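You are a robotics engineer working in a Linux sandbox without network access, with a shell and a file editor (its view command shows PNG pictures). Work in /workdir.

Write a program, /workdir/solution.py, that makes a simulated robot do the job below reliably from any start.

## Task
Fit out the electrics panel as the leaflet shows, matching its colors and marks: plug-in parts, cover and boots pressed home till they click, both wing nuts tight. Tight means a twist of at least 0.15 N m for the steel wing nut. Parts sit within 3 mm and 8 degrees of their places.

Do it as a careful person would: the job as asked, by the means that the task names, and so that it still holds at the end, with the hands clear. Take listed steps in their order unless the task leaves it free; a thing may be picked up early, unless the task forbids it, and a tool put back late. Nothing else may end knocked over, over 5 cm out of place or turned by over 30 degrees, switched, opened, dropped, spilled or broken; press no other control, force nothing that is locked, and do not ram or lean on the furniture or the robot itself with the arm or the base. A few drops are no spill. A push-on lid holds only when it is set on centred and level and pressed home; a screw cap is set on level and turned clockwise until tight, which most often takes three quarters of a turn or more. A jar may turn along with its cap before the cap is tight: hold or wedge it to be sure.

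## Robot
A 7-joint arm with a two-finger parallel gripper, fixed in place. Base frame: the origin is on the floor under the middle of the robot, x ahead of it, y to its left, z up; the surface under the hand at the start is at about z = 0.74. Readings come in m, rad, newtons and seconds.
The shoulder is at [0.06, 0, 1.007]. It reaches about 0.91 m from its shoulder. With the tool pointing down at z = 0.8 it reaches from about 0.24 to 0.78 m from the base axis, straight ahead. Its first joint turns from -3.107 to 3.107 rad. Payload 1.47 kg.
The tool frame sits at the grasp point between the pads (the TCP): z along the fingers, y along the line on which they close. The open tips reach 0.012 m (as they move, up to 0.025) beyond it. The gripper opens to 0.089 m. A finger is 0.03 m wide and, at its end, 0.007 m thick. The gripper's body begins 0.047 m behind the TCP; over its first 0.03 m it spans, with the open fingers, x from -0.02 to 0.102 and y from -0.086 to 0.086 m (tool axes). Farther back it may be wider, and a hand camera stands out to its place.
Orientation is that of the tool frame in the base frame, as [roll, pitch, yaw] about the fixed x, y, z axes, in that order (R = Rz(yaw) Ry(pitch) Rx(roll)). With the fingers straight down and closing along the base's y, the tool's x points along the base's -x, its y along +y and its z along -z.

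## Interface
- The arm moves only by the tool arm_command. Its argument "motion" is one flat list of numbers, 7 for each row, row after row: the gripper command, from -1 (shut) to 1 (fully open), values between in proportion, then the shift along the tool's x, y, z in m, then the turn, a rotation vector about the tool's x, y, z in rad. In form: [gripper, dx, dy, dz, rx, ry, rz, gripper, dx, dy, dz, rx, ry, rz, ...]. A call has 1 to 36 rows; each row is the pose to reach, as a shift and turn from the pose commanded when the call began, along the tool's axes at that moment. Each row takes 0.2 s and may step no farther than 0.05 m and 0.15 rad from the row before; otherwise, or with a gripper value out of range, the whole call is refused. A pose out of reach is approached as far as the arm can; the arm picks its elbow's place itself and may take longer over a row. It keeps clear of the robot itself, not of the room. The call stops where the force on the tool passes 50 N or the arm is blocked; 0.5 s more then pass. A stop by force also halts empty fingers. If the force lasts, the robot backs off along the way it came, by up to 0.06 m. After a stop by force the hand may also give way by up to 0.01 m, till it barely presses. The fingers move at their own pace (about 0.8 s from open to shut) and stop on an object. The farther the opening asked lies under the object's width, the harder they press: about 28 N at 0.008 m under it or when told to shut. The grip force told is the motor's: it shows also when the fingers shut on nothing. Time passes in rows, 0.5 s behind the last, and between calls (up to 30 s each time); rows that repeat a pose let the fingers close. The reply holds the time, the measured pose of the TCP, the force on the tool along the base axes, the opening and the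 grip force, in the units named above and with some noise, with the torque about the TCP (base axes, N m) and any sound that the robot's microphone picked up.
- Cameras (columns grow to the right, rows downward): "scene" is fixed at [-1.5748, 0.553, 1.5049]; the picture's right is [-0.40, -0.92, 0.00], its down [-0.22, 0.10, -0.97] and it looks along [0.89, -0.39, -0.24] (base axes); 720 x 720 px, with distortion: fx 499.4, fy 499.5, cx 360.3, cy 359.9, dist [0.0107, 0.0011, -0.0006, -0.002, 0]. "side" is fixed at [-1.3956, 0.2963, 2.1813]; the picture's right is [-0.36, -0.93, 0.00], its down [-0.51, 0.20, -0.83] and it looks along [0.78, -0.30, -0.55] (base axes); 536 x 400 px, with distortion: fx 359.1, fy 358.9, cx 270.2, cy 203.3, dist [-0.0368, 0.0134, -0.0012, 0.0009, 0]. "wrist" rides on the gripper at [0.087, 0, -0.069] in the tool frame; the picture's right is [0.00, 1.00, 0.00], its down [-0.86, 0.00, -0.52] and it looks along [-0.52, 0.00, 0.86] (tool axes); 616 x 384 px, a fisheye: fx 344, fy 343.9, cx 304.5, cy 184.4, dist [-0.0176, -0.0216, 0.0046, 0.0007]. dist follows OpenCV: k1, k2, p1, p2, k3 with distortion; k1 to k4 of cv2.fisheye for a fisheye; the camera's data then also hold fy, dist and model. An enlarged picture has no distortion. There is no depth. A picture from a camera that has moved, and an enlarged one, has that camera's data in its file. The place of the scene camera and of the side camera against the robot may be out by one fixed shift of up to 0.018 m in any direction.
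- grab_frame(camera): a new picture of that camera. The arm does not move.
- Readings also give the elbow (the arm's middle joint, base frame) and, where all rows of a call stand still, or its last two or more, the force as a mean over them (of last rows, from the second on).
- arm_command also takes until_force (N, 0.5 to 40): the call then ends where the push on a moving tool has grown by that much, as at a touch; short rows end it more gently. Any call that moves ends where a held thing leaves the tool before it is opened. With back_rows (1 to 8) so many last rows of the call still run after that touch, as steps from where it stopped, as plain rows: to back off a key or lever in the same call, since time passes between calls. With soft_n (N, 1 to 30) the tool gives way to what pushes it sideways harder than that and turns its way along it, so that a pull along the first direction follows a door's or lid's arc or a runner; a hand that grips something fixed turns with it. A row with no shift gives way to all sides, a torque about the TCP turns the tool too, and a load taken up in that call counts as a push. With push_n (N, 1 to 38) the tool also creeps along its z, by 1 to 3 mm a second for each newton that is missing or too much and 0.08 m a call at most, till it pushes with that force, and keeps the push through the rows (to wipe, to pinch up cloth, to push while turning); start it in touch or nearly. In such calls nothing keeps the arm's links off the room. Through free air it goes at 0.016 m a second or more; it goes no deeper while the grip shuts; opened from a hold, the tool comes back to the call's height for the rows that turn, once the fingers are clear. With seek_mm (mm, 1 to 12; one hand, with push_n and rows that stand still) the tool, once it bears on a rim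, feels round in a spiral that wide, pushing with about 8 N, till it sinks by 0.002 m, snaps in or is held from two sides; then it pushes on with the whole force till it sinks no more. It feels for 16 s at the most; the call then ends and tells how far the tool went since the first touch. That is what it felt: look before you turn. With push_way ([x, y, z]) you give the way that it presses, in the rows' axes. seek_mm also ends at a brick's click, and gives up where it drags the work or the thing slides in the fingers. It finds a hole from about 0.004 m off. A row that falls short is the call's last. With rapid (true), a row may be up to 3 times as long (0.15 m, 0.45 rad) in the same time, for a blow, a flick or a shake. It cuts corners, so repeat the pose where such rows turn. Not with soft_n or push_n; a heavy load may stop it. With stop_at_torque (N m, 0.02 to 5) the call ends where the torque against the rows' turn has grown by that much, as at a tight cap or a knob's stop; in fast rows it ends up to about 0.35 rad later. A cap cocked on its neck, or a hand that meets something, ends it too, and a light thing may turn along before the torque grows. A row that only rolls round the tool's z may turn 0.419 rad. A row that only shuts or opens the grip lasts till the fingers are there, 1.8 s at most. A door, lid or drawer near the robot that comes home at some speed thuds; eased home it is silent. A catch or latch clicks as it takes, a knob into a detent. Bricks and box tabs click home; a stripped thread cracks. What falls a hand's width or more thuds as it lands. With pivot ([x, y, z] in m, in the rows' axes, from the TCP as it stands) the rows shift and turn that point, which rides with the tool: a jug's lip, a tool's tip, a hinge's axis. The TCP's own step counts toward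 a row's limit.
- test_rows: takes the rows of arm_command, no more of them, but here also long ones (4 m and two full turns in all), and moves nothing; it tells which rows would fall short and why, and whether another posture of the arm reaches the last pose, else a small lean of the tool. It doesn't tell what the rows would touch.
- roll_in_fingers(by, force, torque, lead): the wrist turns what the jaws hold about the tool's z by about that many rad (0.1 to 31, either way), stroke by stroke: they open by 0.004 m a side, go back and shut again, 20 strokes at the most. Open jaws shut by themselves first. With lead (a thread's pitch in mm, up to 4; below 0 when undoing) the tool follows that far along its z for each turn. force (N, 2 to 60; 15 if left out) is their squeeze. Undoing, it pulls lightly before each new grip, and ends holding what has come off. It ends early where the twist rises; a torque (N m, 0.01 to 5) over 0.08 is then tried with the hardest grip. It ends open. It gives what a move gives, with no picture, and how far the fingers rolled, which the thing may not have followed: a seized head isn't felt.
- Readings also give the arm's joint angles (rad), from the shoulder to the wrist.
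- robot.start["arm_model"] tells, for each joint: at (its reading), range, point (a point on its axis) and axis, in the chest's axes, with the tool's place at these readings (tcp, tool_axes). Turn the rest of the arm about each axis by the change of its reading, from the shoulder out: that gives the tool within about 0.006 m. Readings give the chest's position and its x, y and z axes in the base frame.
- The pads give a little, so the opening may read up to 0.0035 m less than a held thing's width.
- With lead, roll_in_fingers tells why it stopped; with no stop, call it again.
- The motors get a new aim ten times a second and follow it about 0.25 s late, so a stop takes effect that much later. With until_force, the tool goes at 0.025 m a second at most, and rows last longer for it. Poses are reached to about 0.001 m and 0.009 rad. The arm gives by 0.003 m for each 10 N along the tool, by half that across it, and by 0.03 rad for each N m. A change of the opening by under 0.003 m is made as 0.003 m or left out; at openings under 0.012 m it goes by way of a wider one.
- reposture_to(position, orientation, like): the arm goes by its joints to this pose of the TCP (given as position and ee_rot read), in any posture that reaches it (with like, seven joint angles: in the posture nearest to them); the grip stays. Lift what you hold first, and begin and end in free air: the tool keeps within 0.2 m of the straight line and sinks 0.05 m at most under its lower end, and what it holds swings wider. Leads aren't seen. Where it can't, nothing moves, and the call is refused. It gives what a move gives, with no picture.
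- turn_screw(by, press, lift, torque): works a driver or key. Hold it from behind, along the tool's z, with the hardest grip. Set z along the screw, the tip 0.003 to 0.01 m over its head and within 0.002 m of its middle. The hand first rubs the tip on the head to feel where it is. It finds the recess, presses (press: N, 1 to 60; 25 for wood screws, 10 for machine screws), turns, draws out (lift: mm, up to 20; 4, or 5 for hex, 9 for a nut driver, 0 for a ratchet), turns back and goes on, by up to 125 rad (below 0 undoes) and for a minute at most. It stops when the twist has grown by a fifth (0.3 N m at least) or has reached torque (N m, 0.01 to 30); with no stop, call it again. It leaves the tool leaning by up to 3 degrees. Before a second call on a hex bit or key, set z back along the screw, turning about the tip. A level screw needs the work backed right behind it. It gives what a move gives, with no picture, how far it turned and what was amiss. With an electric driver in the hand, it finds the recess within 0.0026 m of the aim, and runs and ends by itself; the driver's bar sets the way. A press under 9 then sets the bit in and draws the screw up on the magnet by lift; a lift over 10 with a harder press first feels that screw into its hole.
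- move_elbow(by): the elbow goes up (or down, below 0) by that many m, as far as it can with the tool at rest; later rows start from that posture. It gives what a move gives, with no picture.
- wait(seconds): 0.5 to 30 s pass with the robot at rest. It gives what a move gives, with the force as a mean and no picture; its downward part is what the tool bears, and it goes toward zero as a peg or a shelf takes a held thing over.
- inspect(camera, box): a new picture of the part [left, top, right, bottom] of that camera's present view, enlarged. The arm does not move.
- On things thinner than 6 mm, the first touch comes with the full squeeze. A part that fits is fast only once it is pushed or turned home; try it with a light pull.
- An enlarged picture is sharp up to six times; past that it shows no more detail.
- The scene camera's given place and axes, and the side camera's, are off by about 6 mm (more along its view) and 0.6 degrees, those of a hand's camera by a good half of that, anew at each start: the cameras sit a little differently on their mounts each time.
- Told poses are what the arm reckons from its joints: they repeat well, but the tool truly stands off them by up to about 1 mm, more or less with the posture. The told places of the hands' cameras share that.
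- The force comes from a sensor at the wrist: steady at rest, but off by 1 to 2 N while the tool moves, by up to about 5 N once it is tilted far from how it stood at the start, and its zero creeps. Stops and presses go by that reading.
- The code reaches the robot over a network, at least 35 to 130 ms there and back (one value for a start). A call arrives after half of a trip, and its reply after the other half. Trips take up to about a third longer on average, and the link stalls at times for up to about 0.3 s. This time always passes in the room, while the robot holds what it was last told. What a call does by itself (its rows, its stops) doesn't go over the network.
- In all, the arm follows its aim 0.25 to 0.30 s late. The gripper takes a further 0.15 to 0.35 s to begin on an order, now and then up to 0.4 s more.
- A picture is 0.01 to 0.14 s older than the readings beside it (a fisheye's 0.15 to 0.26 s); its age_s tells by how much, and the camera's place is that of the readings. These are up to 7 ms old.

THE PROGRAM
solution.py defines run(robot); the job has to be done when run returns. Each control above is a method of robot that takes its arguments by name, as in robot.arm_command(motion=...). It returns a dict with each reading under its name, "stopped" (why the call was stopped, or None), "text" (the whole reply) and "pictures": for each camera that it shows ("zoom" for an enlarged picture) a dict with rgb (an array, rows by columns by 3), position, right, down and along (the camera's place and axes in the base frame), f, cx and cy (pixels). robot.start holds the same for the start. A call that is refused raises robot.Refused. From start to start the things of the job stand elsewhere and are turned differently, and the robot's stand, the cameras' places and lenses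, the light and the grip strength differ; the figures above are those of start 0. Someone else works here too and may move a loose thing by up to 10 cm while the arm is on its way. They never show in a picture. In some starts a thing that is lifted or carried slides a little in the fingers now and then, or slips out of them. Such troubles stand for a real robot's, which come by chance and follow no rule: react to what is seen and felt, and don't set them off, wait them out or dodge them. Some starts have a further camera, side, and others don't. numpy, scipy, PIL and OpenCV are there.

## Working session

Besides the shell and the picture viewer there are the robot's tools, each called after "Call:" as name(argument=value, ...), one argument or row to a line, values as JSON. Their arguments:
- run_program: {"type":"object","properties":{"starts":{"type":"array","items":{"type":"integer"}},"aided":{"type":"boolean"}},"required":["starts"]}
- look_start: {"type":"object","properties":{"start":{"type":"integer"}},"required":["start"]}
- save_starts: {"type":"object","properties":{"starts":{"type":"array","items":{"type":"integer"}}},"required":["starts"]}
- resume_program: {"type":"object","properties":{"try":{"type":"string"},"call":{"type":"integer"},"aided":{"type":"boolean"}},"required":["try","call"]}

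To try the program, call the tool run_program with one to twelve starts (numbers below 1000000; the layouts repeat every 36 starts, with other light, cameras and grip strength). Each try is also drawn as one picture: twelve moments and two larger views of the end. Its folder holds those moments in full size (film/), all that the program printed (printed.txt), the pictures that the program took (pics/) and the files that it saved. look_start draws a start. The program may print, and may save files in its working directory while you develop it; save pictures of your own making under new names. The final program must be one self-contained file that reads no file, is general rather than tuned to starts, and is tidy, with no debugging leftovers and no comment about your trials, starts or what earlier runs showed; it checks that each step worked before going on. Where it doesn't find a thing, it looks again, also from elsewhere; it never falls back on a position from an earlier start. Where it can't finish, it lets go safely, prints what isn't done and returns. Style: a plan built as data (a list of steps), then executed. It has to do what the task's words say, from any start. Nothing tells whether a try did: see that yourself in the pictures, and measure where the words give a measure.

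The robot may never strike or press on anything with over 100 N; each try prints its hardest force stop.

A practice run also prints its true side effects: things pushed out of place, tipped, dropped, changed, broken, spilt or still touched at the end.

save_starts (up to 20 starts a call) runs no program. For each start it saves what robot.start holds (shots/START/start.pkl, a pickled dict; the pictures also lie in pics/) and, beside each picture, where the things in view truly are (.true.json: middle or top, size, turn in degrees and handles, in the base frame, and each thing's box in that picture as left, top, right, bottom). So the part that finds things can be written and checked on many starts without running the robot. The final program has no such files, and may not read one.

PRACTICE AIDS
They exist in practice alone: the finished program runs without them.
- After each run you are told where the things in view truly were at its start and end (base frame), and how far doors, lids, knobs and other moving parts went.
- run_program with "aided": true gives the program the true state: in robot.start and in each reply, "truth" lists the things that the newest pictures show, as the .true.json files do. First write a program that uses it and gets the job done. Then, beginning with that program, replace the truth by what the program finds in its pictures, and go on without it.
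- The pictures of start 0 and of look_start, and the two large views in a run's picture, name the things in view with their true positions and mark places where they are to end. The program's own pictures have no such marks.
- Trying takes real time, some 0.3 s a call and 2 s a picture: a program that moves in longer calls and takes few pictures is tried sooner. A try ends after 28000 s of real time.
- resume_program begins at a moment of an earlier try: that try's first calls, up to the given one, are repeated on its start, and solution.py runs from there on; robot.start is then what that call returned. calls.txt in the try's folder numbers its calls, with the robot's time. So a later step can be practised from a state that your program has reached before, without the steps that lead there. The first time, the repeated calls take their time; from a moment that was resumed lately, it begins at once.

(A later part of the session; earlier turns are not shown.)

```bash
cd /workdir; ls; wc -l src/*
```

```text
a.txt
a1.txt
a2.txt
build.py
c1.pkl
c2.pkl
cal1.pkl
dev.py
e.py
e1.py
ed.py
ev.sh
lay
lg.sh
lib0.py
m.png
m2.png
mk.py
mon.sh
mont.py
p.out
pics
runs
shots
solution.py
src
src_bak5
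src_bak6
src_bak7
src_bak8
src_bak9
start0
sum.sh
sv.py
t1.py
t10.py
t11.py
t12.py
t13.py
t14.py
t15.py
t16.py
t17.py
t18.py
t19.py
t2.py
t20.py
t21.py
t22.py
t23.py
t24.py
t25.py
t26.py
t27.py
t28.py
t29.py
t3.py
t30.py
t31.py
t32.py
t33.py
t34.py
t35.py
t36.py
t37.py
t4.py
t40.py
t41.py
t42.py
t43.py
t44.py
t45.py
t46.py
t47.py
t48.py
t49.py
t5.py
t50.py
t51.py
t52.py
t53.py
t54.py
t55.py
t56.py
t57.py
t58.py
t59.py
t6.py
t60.py
t61.py
t62.py
t63.py
t7.py
t8.py
t9.py
tr.py
tri.py
x1.py
x2.py
xa.py
xr.py
   257 src/10_geom.py
   148 src/20_models.py
   141 src/25_kinds.py
   221 src/30_vision.py
   136 src/35_search.py
   260 src/40_arm.py
   324 src/50_bench.py
   233 src/55_planner.py
   226 src/60_hands.py
    85 src/65_wrench.py
   160 src/70_plan.py
    20 src/80_run.py
  2211 total
```

```bash
cd /workdir; cat src/10_geom.py src/20_models.py src/25_kinds.py
```

```text
import collections
import contextlib
import functools
import itertools

import cv2
import numpy as np
from scipy import ndimage
from scipy.spatial.transform import Rotation

X, Y, Z = np.eye(3)
DEG = np.pi / 180


# ---------------------------------------------------------------- geometry

def unit(v):
    v = np.asarray(v, float)
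    return v / np.sqrt((v * v).sum(-1, keepdims=True) + 1e-24)


def cross(a, b):
    return a.take((1, 2, 0), -1) * b.take((2, 0, 1), -1) - a.take((2, 0, 1), -1) * b.take((1, 2, 0), -1)


def shift(*offset):
    T = np.eye(4)
    T[:3, 3] = np.ravel(offset)
    return T


def raised(T, height):
    return shift(height * Z) @ T


def spin(rotvec):
    T = np.eye(4)
    T[:3, :3] = cv2.Rodrigues(np.asarray(rotvec, float))[0]
    return T


def frame(x, z, origin=(0, 0, 0)):
    T = shift(origin)
    T[:3, :3] = np.column_stack([x, cross(z, x), z])
    return T


def inverse(T):
    out = np.eye(4)
    out[:3, :3] = T[:3, :3].T
    out[:3, 3] = -T[:3, :3].T @ T[:3, 3]
    return out


def carry(T, points):
    return np.asarray(points, float) @ T[:3, :3].T + T[:3, 3]


def rotvec(R):
    return Rotation.from_matrix(R[:3, :3]).as_rotvec()


def apart(A, B):
    """Distance and angle between two poses."""
    return np.linalg.norm(A[:3, 3] - B[:3, 3]), np.linalg.norm(rotvec(A[:3, :3].T @ B[:3, :3]))


def heading(v):
    return np.arctan2(v[1], v[0])


def level(angle):
    return np.array([np.cos(angle), np.sin(angle), 0.0])


def rectangle(x, y, length, width):
    return np.array([(-1, -1), (1, -1), (1, 1), (-1, 1)]) * (length / 2, width / 2) + (x, y)


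def ring(radius, count=12):
    return radius * np.array([level(angle)[:2] for angle in np.arange(count) * 2 * np.pi / count])


def clearance(first, second, moves=np.zeros((1, 3)), horizon=4.0):
    """The least gap between two sets of boxes (centres, axes, half sizes) for each move of the first set."""
    (ca, Ra, ha), (cb, Rb, hb) = first, second
    ea, eb = ((np.abs(R) * h[:, None]).sum(2) for R, h in ((Ra, ha), (Rb, hb)))
    middle, span = (moves.max(0) + moves.min(0)) / 2, np.ptp(moves, axis=0) / 2
    i, j = np.nonzero((np.abs(cb - ca[:, None] - middle) - ea[:, None] - eb - span < horizon).all(2))
    if not len(i):
        return np.full(len(moves), horizon)
    A, B = Ra[i].transpose(0, 2, 1), Rb[j].transpose(0, 2, 1)
    crossed = unit(cross(A[:, :, None], B[:, None]).reshape(-1, 9, 3) + 1e-9)
    axes = np.concatenate([A, B, crossed], 1)
    reach = (np.abs(axes @ Ra[i]) * ha[i, None]).sum(2) + (np.abs(axes @ Rb[j]) * hb[j, None]).sum(2)
    offset = (axes * (cb[j] - ca[i])[:, None]).sum(2)
    return np.minimum((np.abs(offset[..., None] - axes @ moves.T) - reach[..., None]).max(1).min(0), horizon)


def moved(boxes, T, margin=0.0):
    centres, axes, halves = boxes
    return carry(T, centres), T[:3, :3] @ axes, halves + margin


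def joined(sets):
    return tuple(np.concatenate(column) for column in zip(*sets))


class Shape:
    """A rigid thing made of convex prisms: its edges, painted faces and bounding boxes."""

    def __init__(self, step):
        self.step = step
        self.edges, self.spots, self.solids, self.cases, self.corners = [], [], [], [], []

    def _line(self, at, a, b, side, face, radius=0.0, kind=0, inset=0.8):
        length = np.linalg.norm(b - a)
        if length < 1.2:
            return
        inset = min(inset + radius * (kind == 0), length / 2)
        count = max(1, round((length - 2 * inset) / self.step))
        along = (b - a) / length
        for s in inset + (np.arange(count) + 0.5) / count * (length - 2 * inset):
            axes = [at[:3, :3] @ v for v in (along, side, face)]
            self.edges.append([*carry(at, a + along * s), *np.ravel(axes), radius, kind])

    def _paint(self, at, corners, normal, paint):
        if paint is None:
            return
        middle = corners.mean(0)
        area = np.linalg.norm(cross(corners, np.roll(corners, -1, 0)).sum(0)) / 2
        points = [middle] + [middle + 0.62 * (c - middle) for c in corners[::1 + len(corners) // 7]]
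        for point in points:
            self.spots.append((carry(at, point), at[:3, :3] @ normal, area ** 0.7 / len(points), paint))

    def prism(self, outline, low, high, paint=None, bevel=0.0, at=np.eye(4), radius=0.0, seen=True):
        outline = np.column_stack([outline, np.zeros(len(outline))])
        following = np.roll(outline, -1, 0)
        sides = unit(cross(following - outline, Z))
        for a, b, side, before in zip(outline, following, sides, np.roll(sides, 1, 0)):
            if not seen:
                break
            for z, face in ((high - bevel, Z), (low + bevel, -Z)):
                lift = z * Z - bevel * side
                self._line(at, a + lift, b + lift, side, face, bevel, inset=0.0 if radius else 0.8)
            if not radius:
                corner = a - bevel * (side + before) / (1 + side @ before)
                self._line(at, corner + low * Z, corner + high * Z, side, before, bevel)
            wall = np.array([a + low * Z, b + low * Z, b + high * Z, a + high * Z])
            self._paint(at, wall, side, paint)
        if radius and seen:
            for kind in (1, -1):
                middle = outline.mean(0)
                self._line(at, middle + (low + bevel) * Z, middle + (high - bevel) * Z, Z, Z, radius, kind)
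        self._paint(at, outline + high * Z, Z, paint)
        self._paint(at, outline + low * Z, -Z, paint)
        normals = np.vstack([sides, Z, -Z]) @ at[:3, :3].T
        offsets = np.r_[(sides * outline).sum(1), high, -low] + normals @ at[:3, 3]
        self.solids.append(np.column_stack([normals, offsets - 0.45 * bevel - 0.05]))
        points = np.vstack([outline + low * Z, outline + high * Z])
        self.corners.append(carry(at, points))
        least, most = points.min(0), points.max(0)
        self.cases.append((carry(at, (least + most) / 2), at[:3, :3], (most - least) / 2))
        return self

    def box(self, x, y, length, width, low, high, paint=None, **options):
        return self.prism(rectangle(x, y, length, width), low, high, paint, **options)

    def cylinder(self, x, y, radius, low, high, paint=None, **options):
        count = 24 if radius > 6 else 12
        outline = ring(radius * (1 + 3 / count ** 2), count) + (x, y)
        return self.prism(outline, low, high, paint, radius=radius, **options)

    def cap(self, height):
        """Gives the last prism a chamfered top, which takes room but shows no edges of its own."""
        centre, axes, halves = self.cases.pop()
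        self.cases.append((centre + height / 2 * Z, axes, halves + height / 2 * Z))
        return self

    def mark(self, outline, z, paint=None, at=np.eye(4)):
        outline = np.column_stack([outline, np.full(len(outline), z)])
        for a, b in zip(outline, np.roll(outline, -1, 0)):
            self._line(at, a, b, Z, Z, inset=0.3)
        low, high = np.sort(carry(at, [outline.min(0) - 0.5, outline.max(0) + 0.5]), axis=0)
        self.spots = [spot for spot in self.spots if (spot[0] < low).any() or (spot[0] > high).any()]
        self._paint(at, outline + 0.1 * Z, Z, paint)
        return self

    def patch(self, outline, z, paint, at=np.eye(4)):
        self._paint(at, np.column_stack([outline, np.full(len(outline), z)]), Z, paint)
        return self

    def dots(self, points, z, paint, weight):
        self.spots += [(np.array([x, y, z]), Z, weight, paint) for x, y in points]
        return self

    def done(self):
        self.planes = np.vstack(self.solids)
        self.first_plane = np.cumsum([0] + [len(s) for s in self.solids[:-1]])
        self.edges = np.array(self.edges).reshape(-1, 14)
        self.hull = np.vstack(self.corners)
        self.middle = (self.hull.min(0) + self.hull.max(0)) / 2
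        self.radius = np.linalg.norm(self.hull - self.middle, axis=1).max()
        self.cases = tuple(np.array(column) for column in zip(*self.cases))
        self.spots = tuple(np.array(column) for column in zip(*self.spots))
        return self

    def contains(self, T, points):
        outside = carry(inverse(T), points) @ self.planes[:, :3].T - self.planes[:, 3]
        return (np.maximum.reduceat(outside, self.first_plane, axis=1) < 0).any(1)

    def hides(self, T, points, eye):
        """Which points this shape, at pose T, hides from the eye."""
        back = inverse(T)
        normals, offsets = self.planes[:, :3], self.planes[:, 3]
        start = carry(back, points) @ normals.T - offsets
        end = normals @ carry(back, eye) - offsets
        with np.errstate(divide='ignore', invalid='ignore'):
            crossing = start / (start - end)
        enter = np.where(start > 0, np.where(end < 0, crossing, 2.0), 0.0)
        leave = np.where((start <= 0) & (end > 0), crossing, 1.0)
        enter = np.maximum.reduceat(enter, self.first_plane, axis=1)
        return (enter < np.minimum.reduceat(leave, self.first_plane, axis=1)).any(1)

    def unhidden(self, T, points, eye, others):
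        free = ~self.hides(T, points, eye)
        centres = np.array([pose[:3, :3] @ shape.middle + pose[:3, 3] for shape, pose in others]).reshape(-1, 3)
        gaps = np.linalg.norm(cross(centres - eye, unit(carry(T, self.middle) - eye)), axis=1) - self.radius
        for gap, (shape, pose) in zip(gaps, others):
            if gap < shape.radius:
                free &= ~shape.hides(pose, points, eye)
        return free

    def faces(self, T, eye, others=()):
        """Painted points that the eye sees, with their weights and paints."""
        point, normal, weight, paint = self.spots
        facing = (normal * unit(carry(inverse(T), eye) - point)).sum(1)
        keep = np.flatnonzero(facing > 0.2)
        keep = keep[self.unhidden(T, carry(T, point + 0.2 * normal)[keep], eye, others)]
        return carry(T, point[keep]), (weight * facing)[keep], paint[keep]

    def outline(self, T, eye, others=()):
        """Points and directions of the edges that the eye sees, and which of them are silhouette."""
        edges = self.edges
        point, along, side, face = (edges[:, i:i + 3] for i in (0, 3, 6, 9))
        radius, kind = edges[:, 12:13], edges[:, 13]
        sight = unit(carry(inverse(T), eye) - point)
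        front, top = (side * sight).sum(1) > 0.06, (face * sight).sum(1) > 0.06
        outward = unit(cross(along, sight))
        outward *= np.where(kind != 0, kind, np.sign((outward * (side + face)).sum(1)))[:, None]
        crease = front & top & (kind == 0)
        outward[crease] = unit(side + face)[crease]
        keep = front | top | (kind != 0)
        point = (point + radius * outward)[keep]
        probe = carry(T, point + 0.15 * outward[keep] + 0.3 * sight[keep])
        free = self.unhidden(T, probe, eye, others)
        return carry(T, point[free]), along[keep][free] @ T[:3, :3].T, ~crease[keep][free]


# ---------------------------------------------------------------- the kit (mm)

DECK, RACK_TOP, RIB, ROD_TOP, CHAMFER = 26.0, 15.0, 15.0, 111.0, 0.9
FUSES = ('green', 'red', 'yellow', 'beige', 'blue', 'white')
ALONG_X, ALONG_Y = frame(X, -Y), frame(Y, X)
RELAY_BLADES = ((8, 0, ALONG_Y), (0, 8.4, ALONG_X), (0, -8.4, ALONG_X), (-8.4, 0, ALONG_X))
FLASHER_BLADES = ((-8, 0, ALONG_Y), (2, 8.4, ALONG_X), (2, -8.4, ALONG_X))
FUSE_BLADES = ((4.6, 0, ALONG_X), (-4.6, 0, ALONG_X))
WING = np.array([(5.5, 1.5), (10.1, 2.9), (15.9, 8.3), (16.8, 13.1), (14.4, 16.8), (10.4, 16.2), (5.7, 9)])


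def panel_shape():
    s, rim = Shape(2.0).box(-0.5, 3, 200, 308, 0, 6, bevel=0.8), DECK - CHAMFER
    for x, y in ((0, 95), (0, 143), (80, 25), (-85, 25), (70, -132), (-45, -143)):
        s.patch(rectangle(x, y, 30, 24), 6, 'slate')
    s.box(58, -59, 54, 84, 6, rim).cap(CHAMFER).mark(rectangle(58, -59, 7.5, 41.5), rim)
    for k, (blades, paint) in enumerate([(RELAY_BLADES, 'blue')] * 3 + [(FLASHER_BLADES, 'white')]):
        s.box(-6, 11 - 45 * k, 34, 34, 6, rim).cap(CHAMFER).mark(rectangle(-21.4, 11 - 45 * k, 2.5, 22), rim + 0.3)
        s.patch(rectangle(-6, 11 - 45 * k, 34, 40), rim, paint)
        for x, y, way in blades:
            s.mark(rectangle(x - 6, y + 11 - 45 * k, *((7.5, 2.3) if way is ALONG_X else (2.3, 7.5))), rim)
    s.box(-62, -59.5, 27.7, 117, 17, rim).cap(CHAMFER).box(-62, -59.5, 36, 125, 6, 17, bevel=0.5)
    for k, colour in enumerate(FUSES):
        s.mark(rectangle(-90.5, -12 - 19 * k, 16, 16), 6.1, colour).mark(rectangle(-62, -12 - 19 * k, 15.5, 2.1), rim)
    for side in (1, -1):
        s.box(side * 58.5, 95, 3, 66, 6, 21.5).cylinder(side * 70, 95, 3, 6, ROD_TOP, bevel=1.0)
        s.mark(rectangle(side * 44, 50, 16, 16), 6.1, 'red' if side > 0 else 'black')
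        for y in (-140.7, 147):
            s.cylinder(-0.5 + side * 89, y, 5, 6, 8.5, bevel=1.2)
        for y in (63.5, 126.5):
            s.box(side * 43.5, y, 27, 3, 6, 21.5)
    return s.done()


def with_blades(s, blades, length, width):
    w, tip = width / 2, -length
    outline = np.array([(-w, 0), (-w, tip + 1.8), (1.4 - w, tip), (w - 1.4, tip), (w, tip + 1.8), (w, 0)])
    for x, y, way in blades:
        s.prism(outline, -0.42, 0.42, 'metal', at=shift(x, y, 0) @ way)
    return s.done()


def relay_shape():
    s = Shape(1.5).box(0, 0, 27.9, 27.9, 0, 25, 'black', bevel=1.0).mark(rectangle(-10, 0, 4, 22.2), 25.2, 'white')
    return with_blades(s, RELAY_BLADES, 11, 6.4)


def flasher_shape():
    s = Shape(1.5).cylinder(0, 0, 15, 0, 30, 'orange', bevel=1.2).mark(rectangle(-8.7, 0, 4, 16), 30.2, 'black')
    return with_blades(s, FLASHER_BLADES, 11, 6.4)


def fuse_shape(colour):
    s = Shape(1.0).box(0, 0, 18.95, 5.06, 3, 12.3, colour, bevel=0.4).box(0, 0, 14.4, 4.2, 0, 3, colour)
    return with_blades(s, FUSE_BLADES, 6.6, 5.3)


def nut_shape():
    s = Shape(1.0).cylinder(0, 0, 6.5, 0, 9, 'metal', bevel=0.3)
    for angle in (0, np.pi):
        s.prism(WING, -1.45, 1.45, 'metal', at=spin(angle * Z) @ ALONG_X)
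    return s.mark(ring(3.5), 9).mark(ring(3.5), 0, at=spin(np.pi * X)).done()


def ignition_shape():
    letters = np.array([(2.5, 25), (-2.5, 25), (-2.7, 20.6), (3.4, 20), (3.2, 7.7), (0.5, 10.5), (3.5, 2.2), (3.5, -2.8),
                        (-2.5, -9.4), (-0.8, -14.4)])
    s = Shape(2.5).box(0, 0, 50, 78, 0, 20, 'blue', bevel=1.5).box(0, 0, 6, 40, -8, 0, seen=False)
    return s.dots(letters, 20, 'white', 7).dots(-letters, 20, 'blue', 7).done()


def battery_shape():
    s = Shape(2.5).box(0, 0, 111.6, 57.6, 0, 85, 'black', bevel=2.0)
    for side, paint in ((1, 'red'), (-1, None)):
        s.cylinder(side * 38, -18.8, 3.9, 85, 93, bevel=0.6).mark(rectangle(side * 19, -19, 15.2, 15.2), 85.1, paint)
    return s.done()


def bar_shape():
    s = Shape(2.0).box(0, 0, 163.6, 17.8, 0, 6, 'metal')
    for side in (1, -1):
        s.mark(ring(4.1) + (side * 70, 0), 6).mark(ring(4.1) + (side * 70, 0), 0, at=spin(np.pi * X))
    return s.done()


def rack_shape():
    s = Shape(2.5).box(0, 0, 34, 184, 0, RACK_TOP - CHAMFER, 'white').cap(CHAMFER)
    for k in range(6):
        s.mark(rectangle(0, 30 * (k - 2.5), 15.5, 2.2), RACK_TOP - CHAMFER)
    return s.done()


def cradle_shape():
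    s = Shape(2.5).box(0, 0, 40, 76, 0, 3, 'wood', bevel=0.3)
    for side in (1, -1):
        s.box(0, side * 31, 40, 10, 3, 13, 'wood', bevel=0.3)
    return s.done()


def rest_shape():
    s = Shape(9.0).box(-24, 0, 100, 170, 0, 3, seen=False)
    return s.box(0, 0, 44, 80, 3, RIB, seen=False).box(-66, 0, 8, 120, 3, RIB, seen=False).done()


def leaflet_shape():
    s = Shape(8.0).box(8, 0, 150, 440, 0, 80, seen=False).box(22, 0, 84, 440, 80, 170, seen=False)
    for foot, length, slope in ((-96, 296, 63.3), (96, 270, 102.5)):
        s.box(length / 2, 0, length, 440, -5, 5, at=shift(foot, 0, 0) @ spin(-slope * DEG * Y), seen=False)
    return s.done()


def fingertip(gap):
    """How far the fingers reach beyond the tool centre point."""
    return np.sqrt(55 ** 2 - (gap / 2 - 10) ** 2) - 30.7


@functools.lru_cache(maxsize=64)
def hand_shape(gap):
    s, tip = Shape(1.0), fingertip(gap)
    pad = np.array([(-13, 0), (13, 0), (15, 2), (15, 35.5), (13, 37.5), (-13, 37.5), (-15, 35.5), (-15, 2)])
    for side in (1, -1):
        s.prism(pad + (0, tip - 37.5), -1, 1, at=shift(0, side * (gap / 2 + 1), 0) @ ALONG_X)
        s.box(0, side * (gap / 2 + 4.6), 30, 5.2, tip - 38, tip)
        s.box(0, side * (gap / 2 + 10.6), 16.8, 6.8, tip - 45, tip - 11.5)
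        s.box(0, side * (gap / 2 + 10), 31, 16, -50, tip - 38, seen=False)
        s.box(0, side * (gap / 2 + 31), 14, 32, -75, tip - 47, seen=False)
    for x, length, width, low, high in ((0, 42, 104, -80, -47), (0, 74, 100, -150, -80), (-40, 22, 36, -128, -80),
                                        (0, 86, 112, -180, -150), (0, 92, 92, -300, -180)):
        s.box(x, 0, length, width, low, high, seen=False)
    return s.done()


def camera_shape():
    at = shift(87, 0, -69) @ spin(-31.1 * DEG * Y)
    return Shape(9.0).box(0, 0, 24, 24, -12, 12, at=at).box(-38, 0, 60, 10, -12, 2, at=at @ spin(-6 * DEG * Y)).done()


@functools.lru_cache(maxsize=64)
def hand_boxes(gap):
    """Boxes round the hand and its camera, with room to spare behind the fingers."""
    centres, axes, halves = joined([hand_shape(gap).cases, CAMERA.cases])
    return centres, axes, halves + 2.5 * (centres[:, 2:] < -45)


PANEL, CAMERA = panel_shape(), camera_shape()
SOCKET_ROW = Shape(9.0).box(-6, -56.5, 34, 169, 12, DECK).done()


class Grip:
    """One way for the jaws to stand to a part, with the shifts at which the pads still cover it well."""

    def __init__(self, shape, face, size, width, share, turn):
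        self.shape, self.size, self.width, self.share, self.turn = shape, size, width, share, turn
        self.tips = face @ spin(turn * Y)
        self.base = self.tips @ shift(0, 0, -fingertip(width))

    def shifts(self):
        """Shifts of the tool along its own axes, and how poor the hold is at each."""
        grid = np.array([(x, 0, z) for x in np.arange(-18, 19, 1.5) for z in np.arange(-6, 22, 0.5 if min(self.size) < 3 else 1)])
        steps = np.linspace(-1, 1, 9)
        patch = carry(spin(-self.turn * Y), [(u * self.size[0], 0, v * self.size[1]) for u in steps for v in steps])
        x, z = grid[:, :1], grid[:, 2:]
        covered = ((np.abs(patch[:, 0] - x) < 14.5) & (np.abs(patch[:, 2] - z + 18.7) < 18.3)).mean(1)
        hull = carry(inverse(self.tips), self.shape.hull)
        wide = hull[np.abs(hull[:, 1]) > self.width / 2 + 0.6]
        good = (covered >= self.share * covered.max()) & ~((np.abs(wide[:, 0] - x) < 16) & (wide[:, 2] < z + 1)).any(1)
        return grid[good], ((3 if min(self.size) < 3 else 2) * (1 - covered / covered.max()) + 0.01 * np.abs(grid).sum(1))[good]


def across(angles, width, length, low, high, lean=180, share=0.5, aside=0.0, cost=0.0):
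    """Holds on a part's sides: the pads are to cover this length, between these heights."""
    return [(frame(level(angle * DEG), -Z, (aside, 0, (low + high) / 2)), (length / 2, (high - low) / 2), width,
             lean, share, cost) for angle in angles]


def slab_holds(width, asides):
    """Holds on the edges of a flat part: a firm one at its middle, and slighter ones for fetching it from afar."""
    slight = [hold for aside in asides for hold in across(OVER_Y, width, 10, 2, 5.5, 50, 0.45, aside, 4.0)]
    return across(OVER_Y, width, 20, 0.5, 5.5, lean=40, share=0.35) + slight


def endwise(angles, low, high, length, depth, aside=0.0, cost=3.0):
    """Holds from a part's top to its foot, good only for fetching it."""
    return [(frame(cross(side * Z, level(angle * DEG)), level(angle * DEG), (aside, 0, (low + high) / 2)),
             (length / 2, depth / 2), high - low, 70, 0.7, cost) for angle in angles for side in (1, -1)]


def tilted(*angles):
    return [spin(angle * DEG * X) for angle in angles]


def on_sides(count):
    return [spin(90 * DEG * X) @ spin(2 * np.pi * k / count * Z) for k in range(count)]


class Kind:
    """A sort of thing: its shape and chief paint, how it may lie and where the jaws may take it."""

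    def __init__(self, shape, paint, rests, holds=(), odd=(), turns=1, guises=1, steady=1, firm=None, edge=3.5,
                 rolls=False, elusive=False, aliases=()):
        self.shape, self.paint, self.holds, self.firm, self.edge = shape, paint, holds, firm, edge
        self.aliases = aliases
        self.turns, self.guises, self.steady, self.rolls, self.elusive = turns, guises, steady, rolls, elusive
        self.usual = len(rests)
        self.rests = [shift(-carry(R, shape.middle) * (1, 1, 0) - carry(R, shape.hull)[:, 2].min() * Z) @ R
                      for R in (*rests, *odd)]

    def grips(self):
        """All grips, with their costs and the tool's axes in the part's frame."""
        found = [(Grip(self.shape, face, size, width, share, turn * DEG), cost)
                 for face, size, width, lean, share, cost in self.holds
                 for turn in range(-170, 181, 10) if abs(turn) <= lean]
        grips, costs = zip(*found)
        return grips, np.array(costs), np.array([grip.base[:3, :3] for grip in grips])

    def levelled(self, T):
        """The nearest pose in which the thing stands or lies level."""
        middle, up = carry(T, self.shape.middle), T[2, :3]
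        flat = unit(up * (np.abs(up) == np.abs(up).max()))
        flat = unit(up * (1, 1, 0)) if self.rolls and not flat[2] else flat
        axis = cross(T[:3, :3] @ flat, Z)
        return shift(middle) @ spin(unit(axis) * np.arcsin(np.linalg.norm(axis))) @ shift(-middle) @ T

    def twins(self, T):
        """The poses that are the same as this one."""
        return [T @ spin(2 * np.pi * k / self.turns * Z) for k in range(self.turns)]

    def lookalikes(self, T):
        """The poses that only marks, blades or wings tell from this one."""
        return [T @ spin(2 * np.pi * k / self.guises * Z) for k in range(self.guises)] + [T @ A for A in self.aliases]


UPRIGHT, FLIPPED = tilted(0), tilted(180)
OVER_X, OVER_Y, ALL_ROUND = (90, 270), (0, 180), range(0, 360, 15)


def fuse_kind(colour):
    holds = across(OVER_X, 18.95, 4.6, 3.3, 12, share=0.3) + across(OVER_Y, 5.06, 18, 3.3, 12)
    for aside, length, cost in ((0, 12, 3.0), (4.6, 4, 5.0), (-4.6, 4, 5.0)):
        holds += endwise(OVER_X, -6.6, 12.3, length, 5, aside, cost)
    return Kind(fuse_shape(colour), colour, on_sides(1), holds, on_sides(4)[1:2] + UPRIGHT + FLIPPED,
                turns=2, firm=5.06, elusive=True)


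def wing_holds():
    """Holds on the faces of a nut's wings and on their tips, also where the nut has rolled onto one of them."""
    holds = across(OVER_Y, 2.9, 28, 10, 16, lean=0) + across(OVER_X, 33.6, 5, 10, 16, share=0.95)
    for roll, length in ((8, 9), (16, 11)):
        holds += across(np.add.outer(OVER_X, (roll, -roll)).ravel(), 33.2, length, 10, 16, share=0.95, cost=0.6)
    return holds


def boot_kind(colour):
    return Kind(Shape(1.0).cylinder(0, 0, 8, 0, 15, colour, bevel=2.0).done(), colour, UPRIGHT,
                across(ALL_ROUND, 16, 6, 7, 13, share=0.6), tilted(90, 132, 180),
                turns=24, steady=2, rolls=True)


KINDS = {
    'panel': Kind(PANEL, 'slate', UPRIGHT),
    'leaflet': Kind(leaflet_shape(), 'white', UPRIGHT),
    'battery': Kind(battery_shape(), 'black', UPRIGHT, across(OVER_Y, 57.6, 30, 56, 82, lean=30, share=0.8), guises=2),
    'pad': Kind(Shape(2.5).box(0, 0, 111, 57, 0, 6, 'rust', bevel=1.0).done(), 'rust', UPRIGHT,
                slab_holds(57, (0, -20, 20, -40, 40)), turns=2),
    'squeezed pad': Kind(Shape(2.5).box(0, 0, 111, 55.2, 0, 6, 'rust', bevel=1.0).done(), 'rust', UPRIGHT),
    'bar': Kind(bar_shape(), 'metal', UPRIGHT, slab_holds(17.8, (0, -12, 12)), turns=2),
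    'ignition unit': Kind(ignition_shape(), 'blue', [spin(18 * DEG * Y), spin(-18 * DEG * Y)] + UPRIGHT,
                          across(OVER_X, 50, 30, 2, 18, lean=60) + across(OVER_Y, 78, 30, 2, 18), guises=2, steady=2),
    'cover': Kind(Shape(2.5).box(0, 0, 34, 123, 0, 23.4, 'clear', bevel=0.5).done(), 'clear', UPRIGHT,
                  across(OVER_X, 34, 30, 6, 22, lean=40), turns=2, edge=1.2, elusive=True),
    'flasher': Kind(flasher_shape(), 'orange', on_sides(12),
                    across(ALL_ROUND, 30, 8, 2, 28) + endwise(range(0, 360, 30), -11, 30, 20, 20), UPRIGHT + FLIPPED,
                    guises=18, steady=13, rolls=True),
    'relay': Kind(relay_shape(), 'black', on_sides(4),
                  across(OVER_X + OVER_Y, 27.9, 26, 1, 24) + endwise(OVER_X + OVER_Y, -11, 25, 20, 20), UPRIGHT + FLIPPED,
                  guises=4, steady=5),
    'wing nut': Kind(nut_shape(), 'metal', [on_sides(24)[k] for k in (0, 1, -1)], wing_holds(), UPRIGHT + tilted(122, 180),
                     turns=2, steady=3, firm=2.9, rolls=True, aliases=[shift(9 * Z) @ FLIPPED[0]]),
    'red boot': boot_kind('red'),
    'black boot': boot_kind('black'),
    'rest': Kind(rest_shape(), 'wood', UPRIGHT),
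    'rack': Kind(rack_shape(), 'white', UPRIGHT, turns=2),
    'cradle': Kind(cradle_shape(), 'wood', UPRIGHT, turns=2),
    **{f'{colour} fuse': fuse_kind(colour) for colour in FUSES},
}
```

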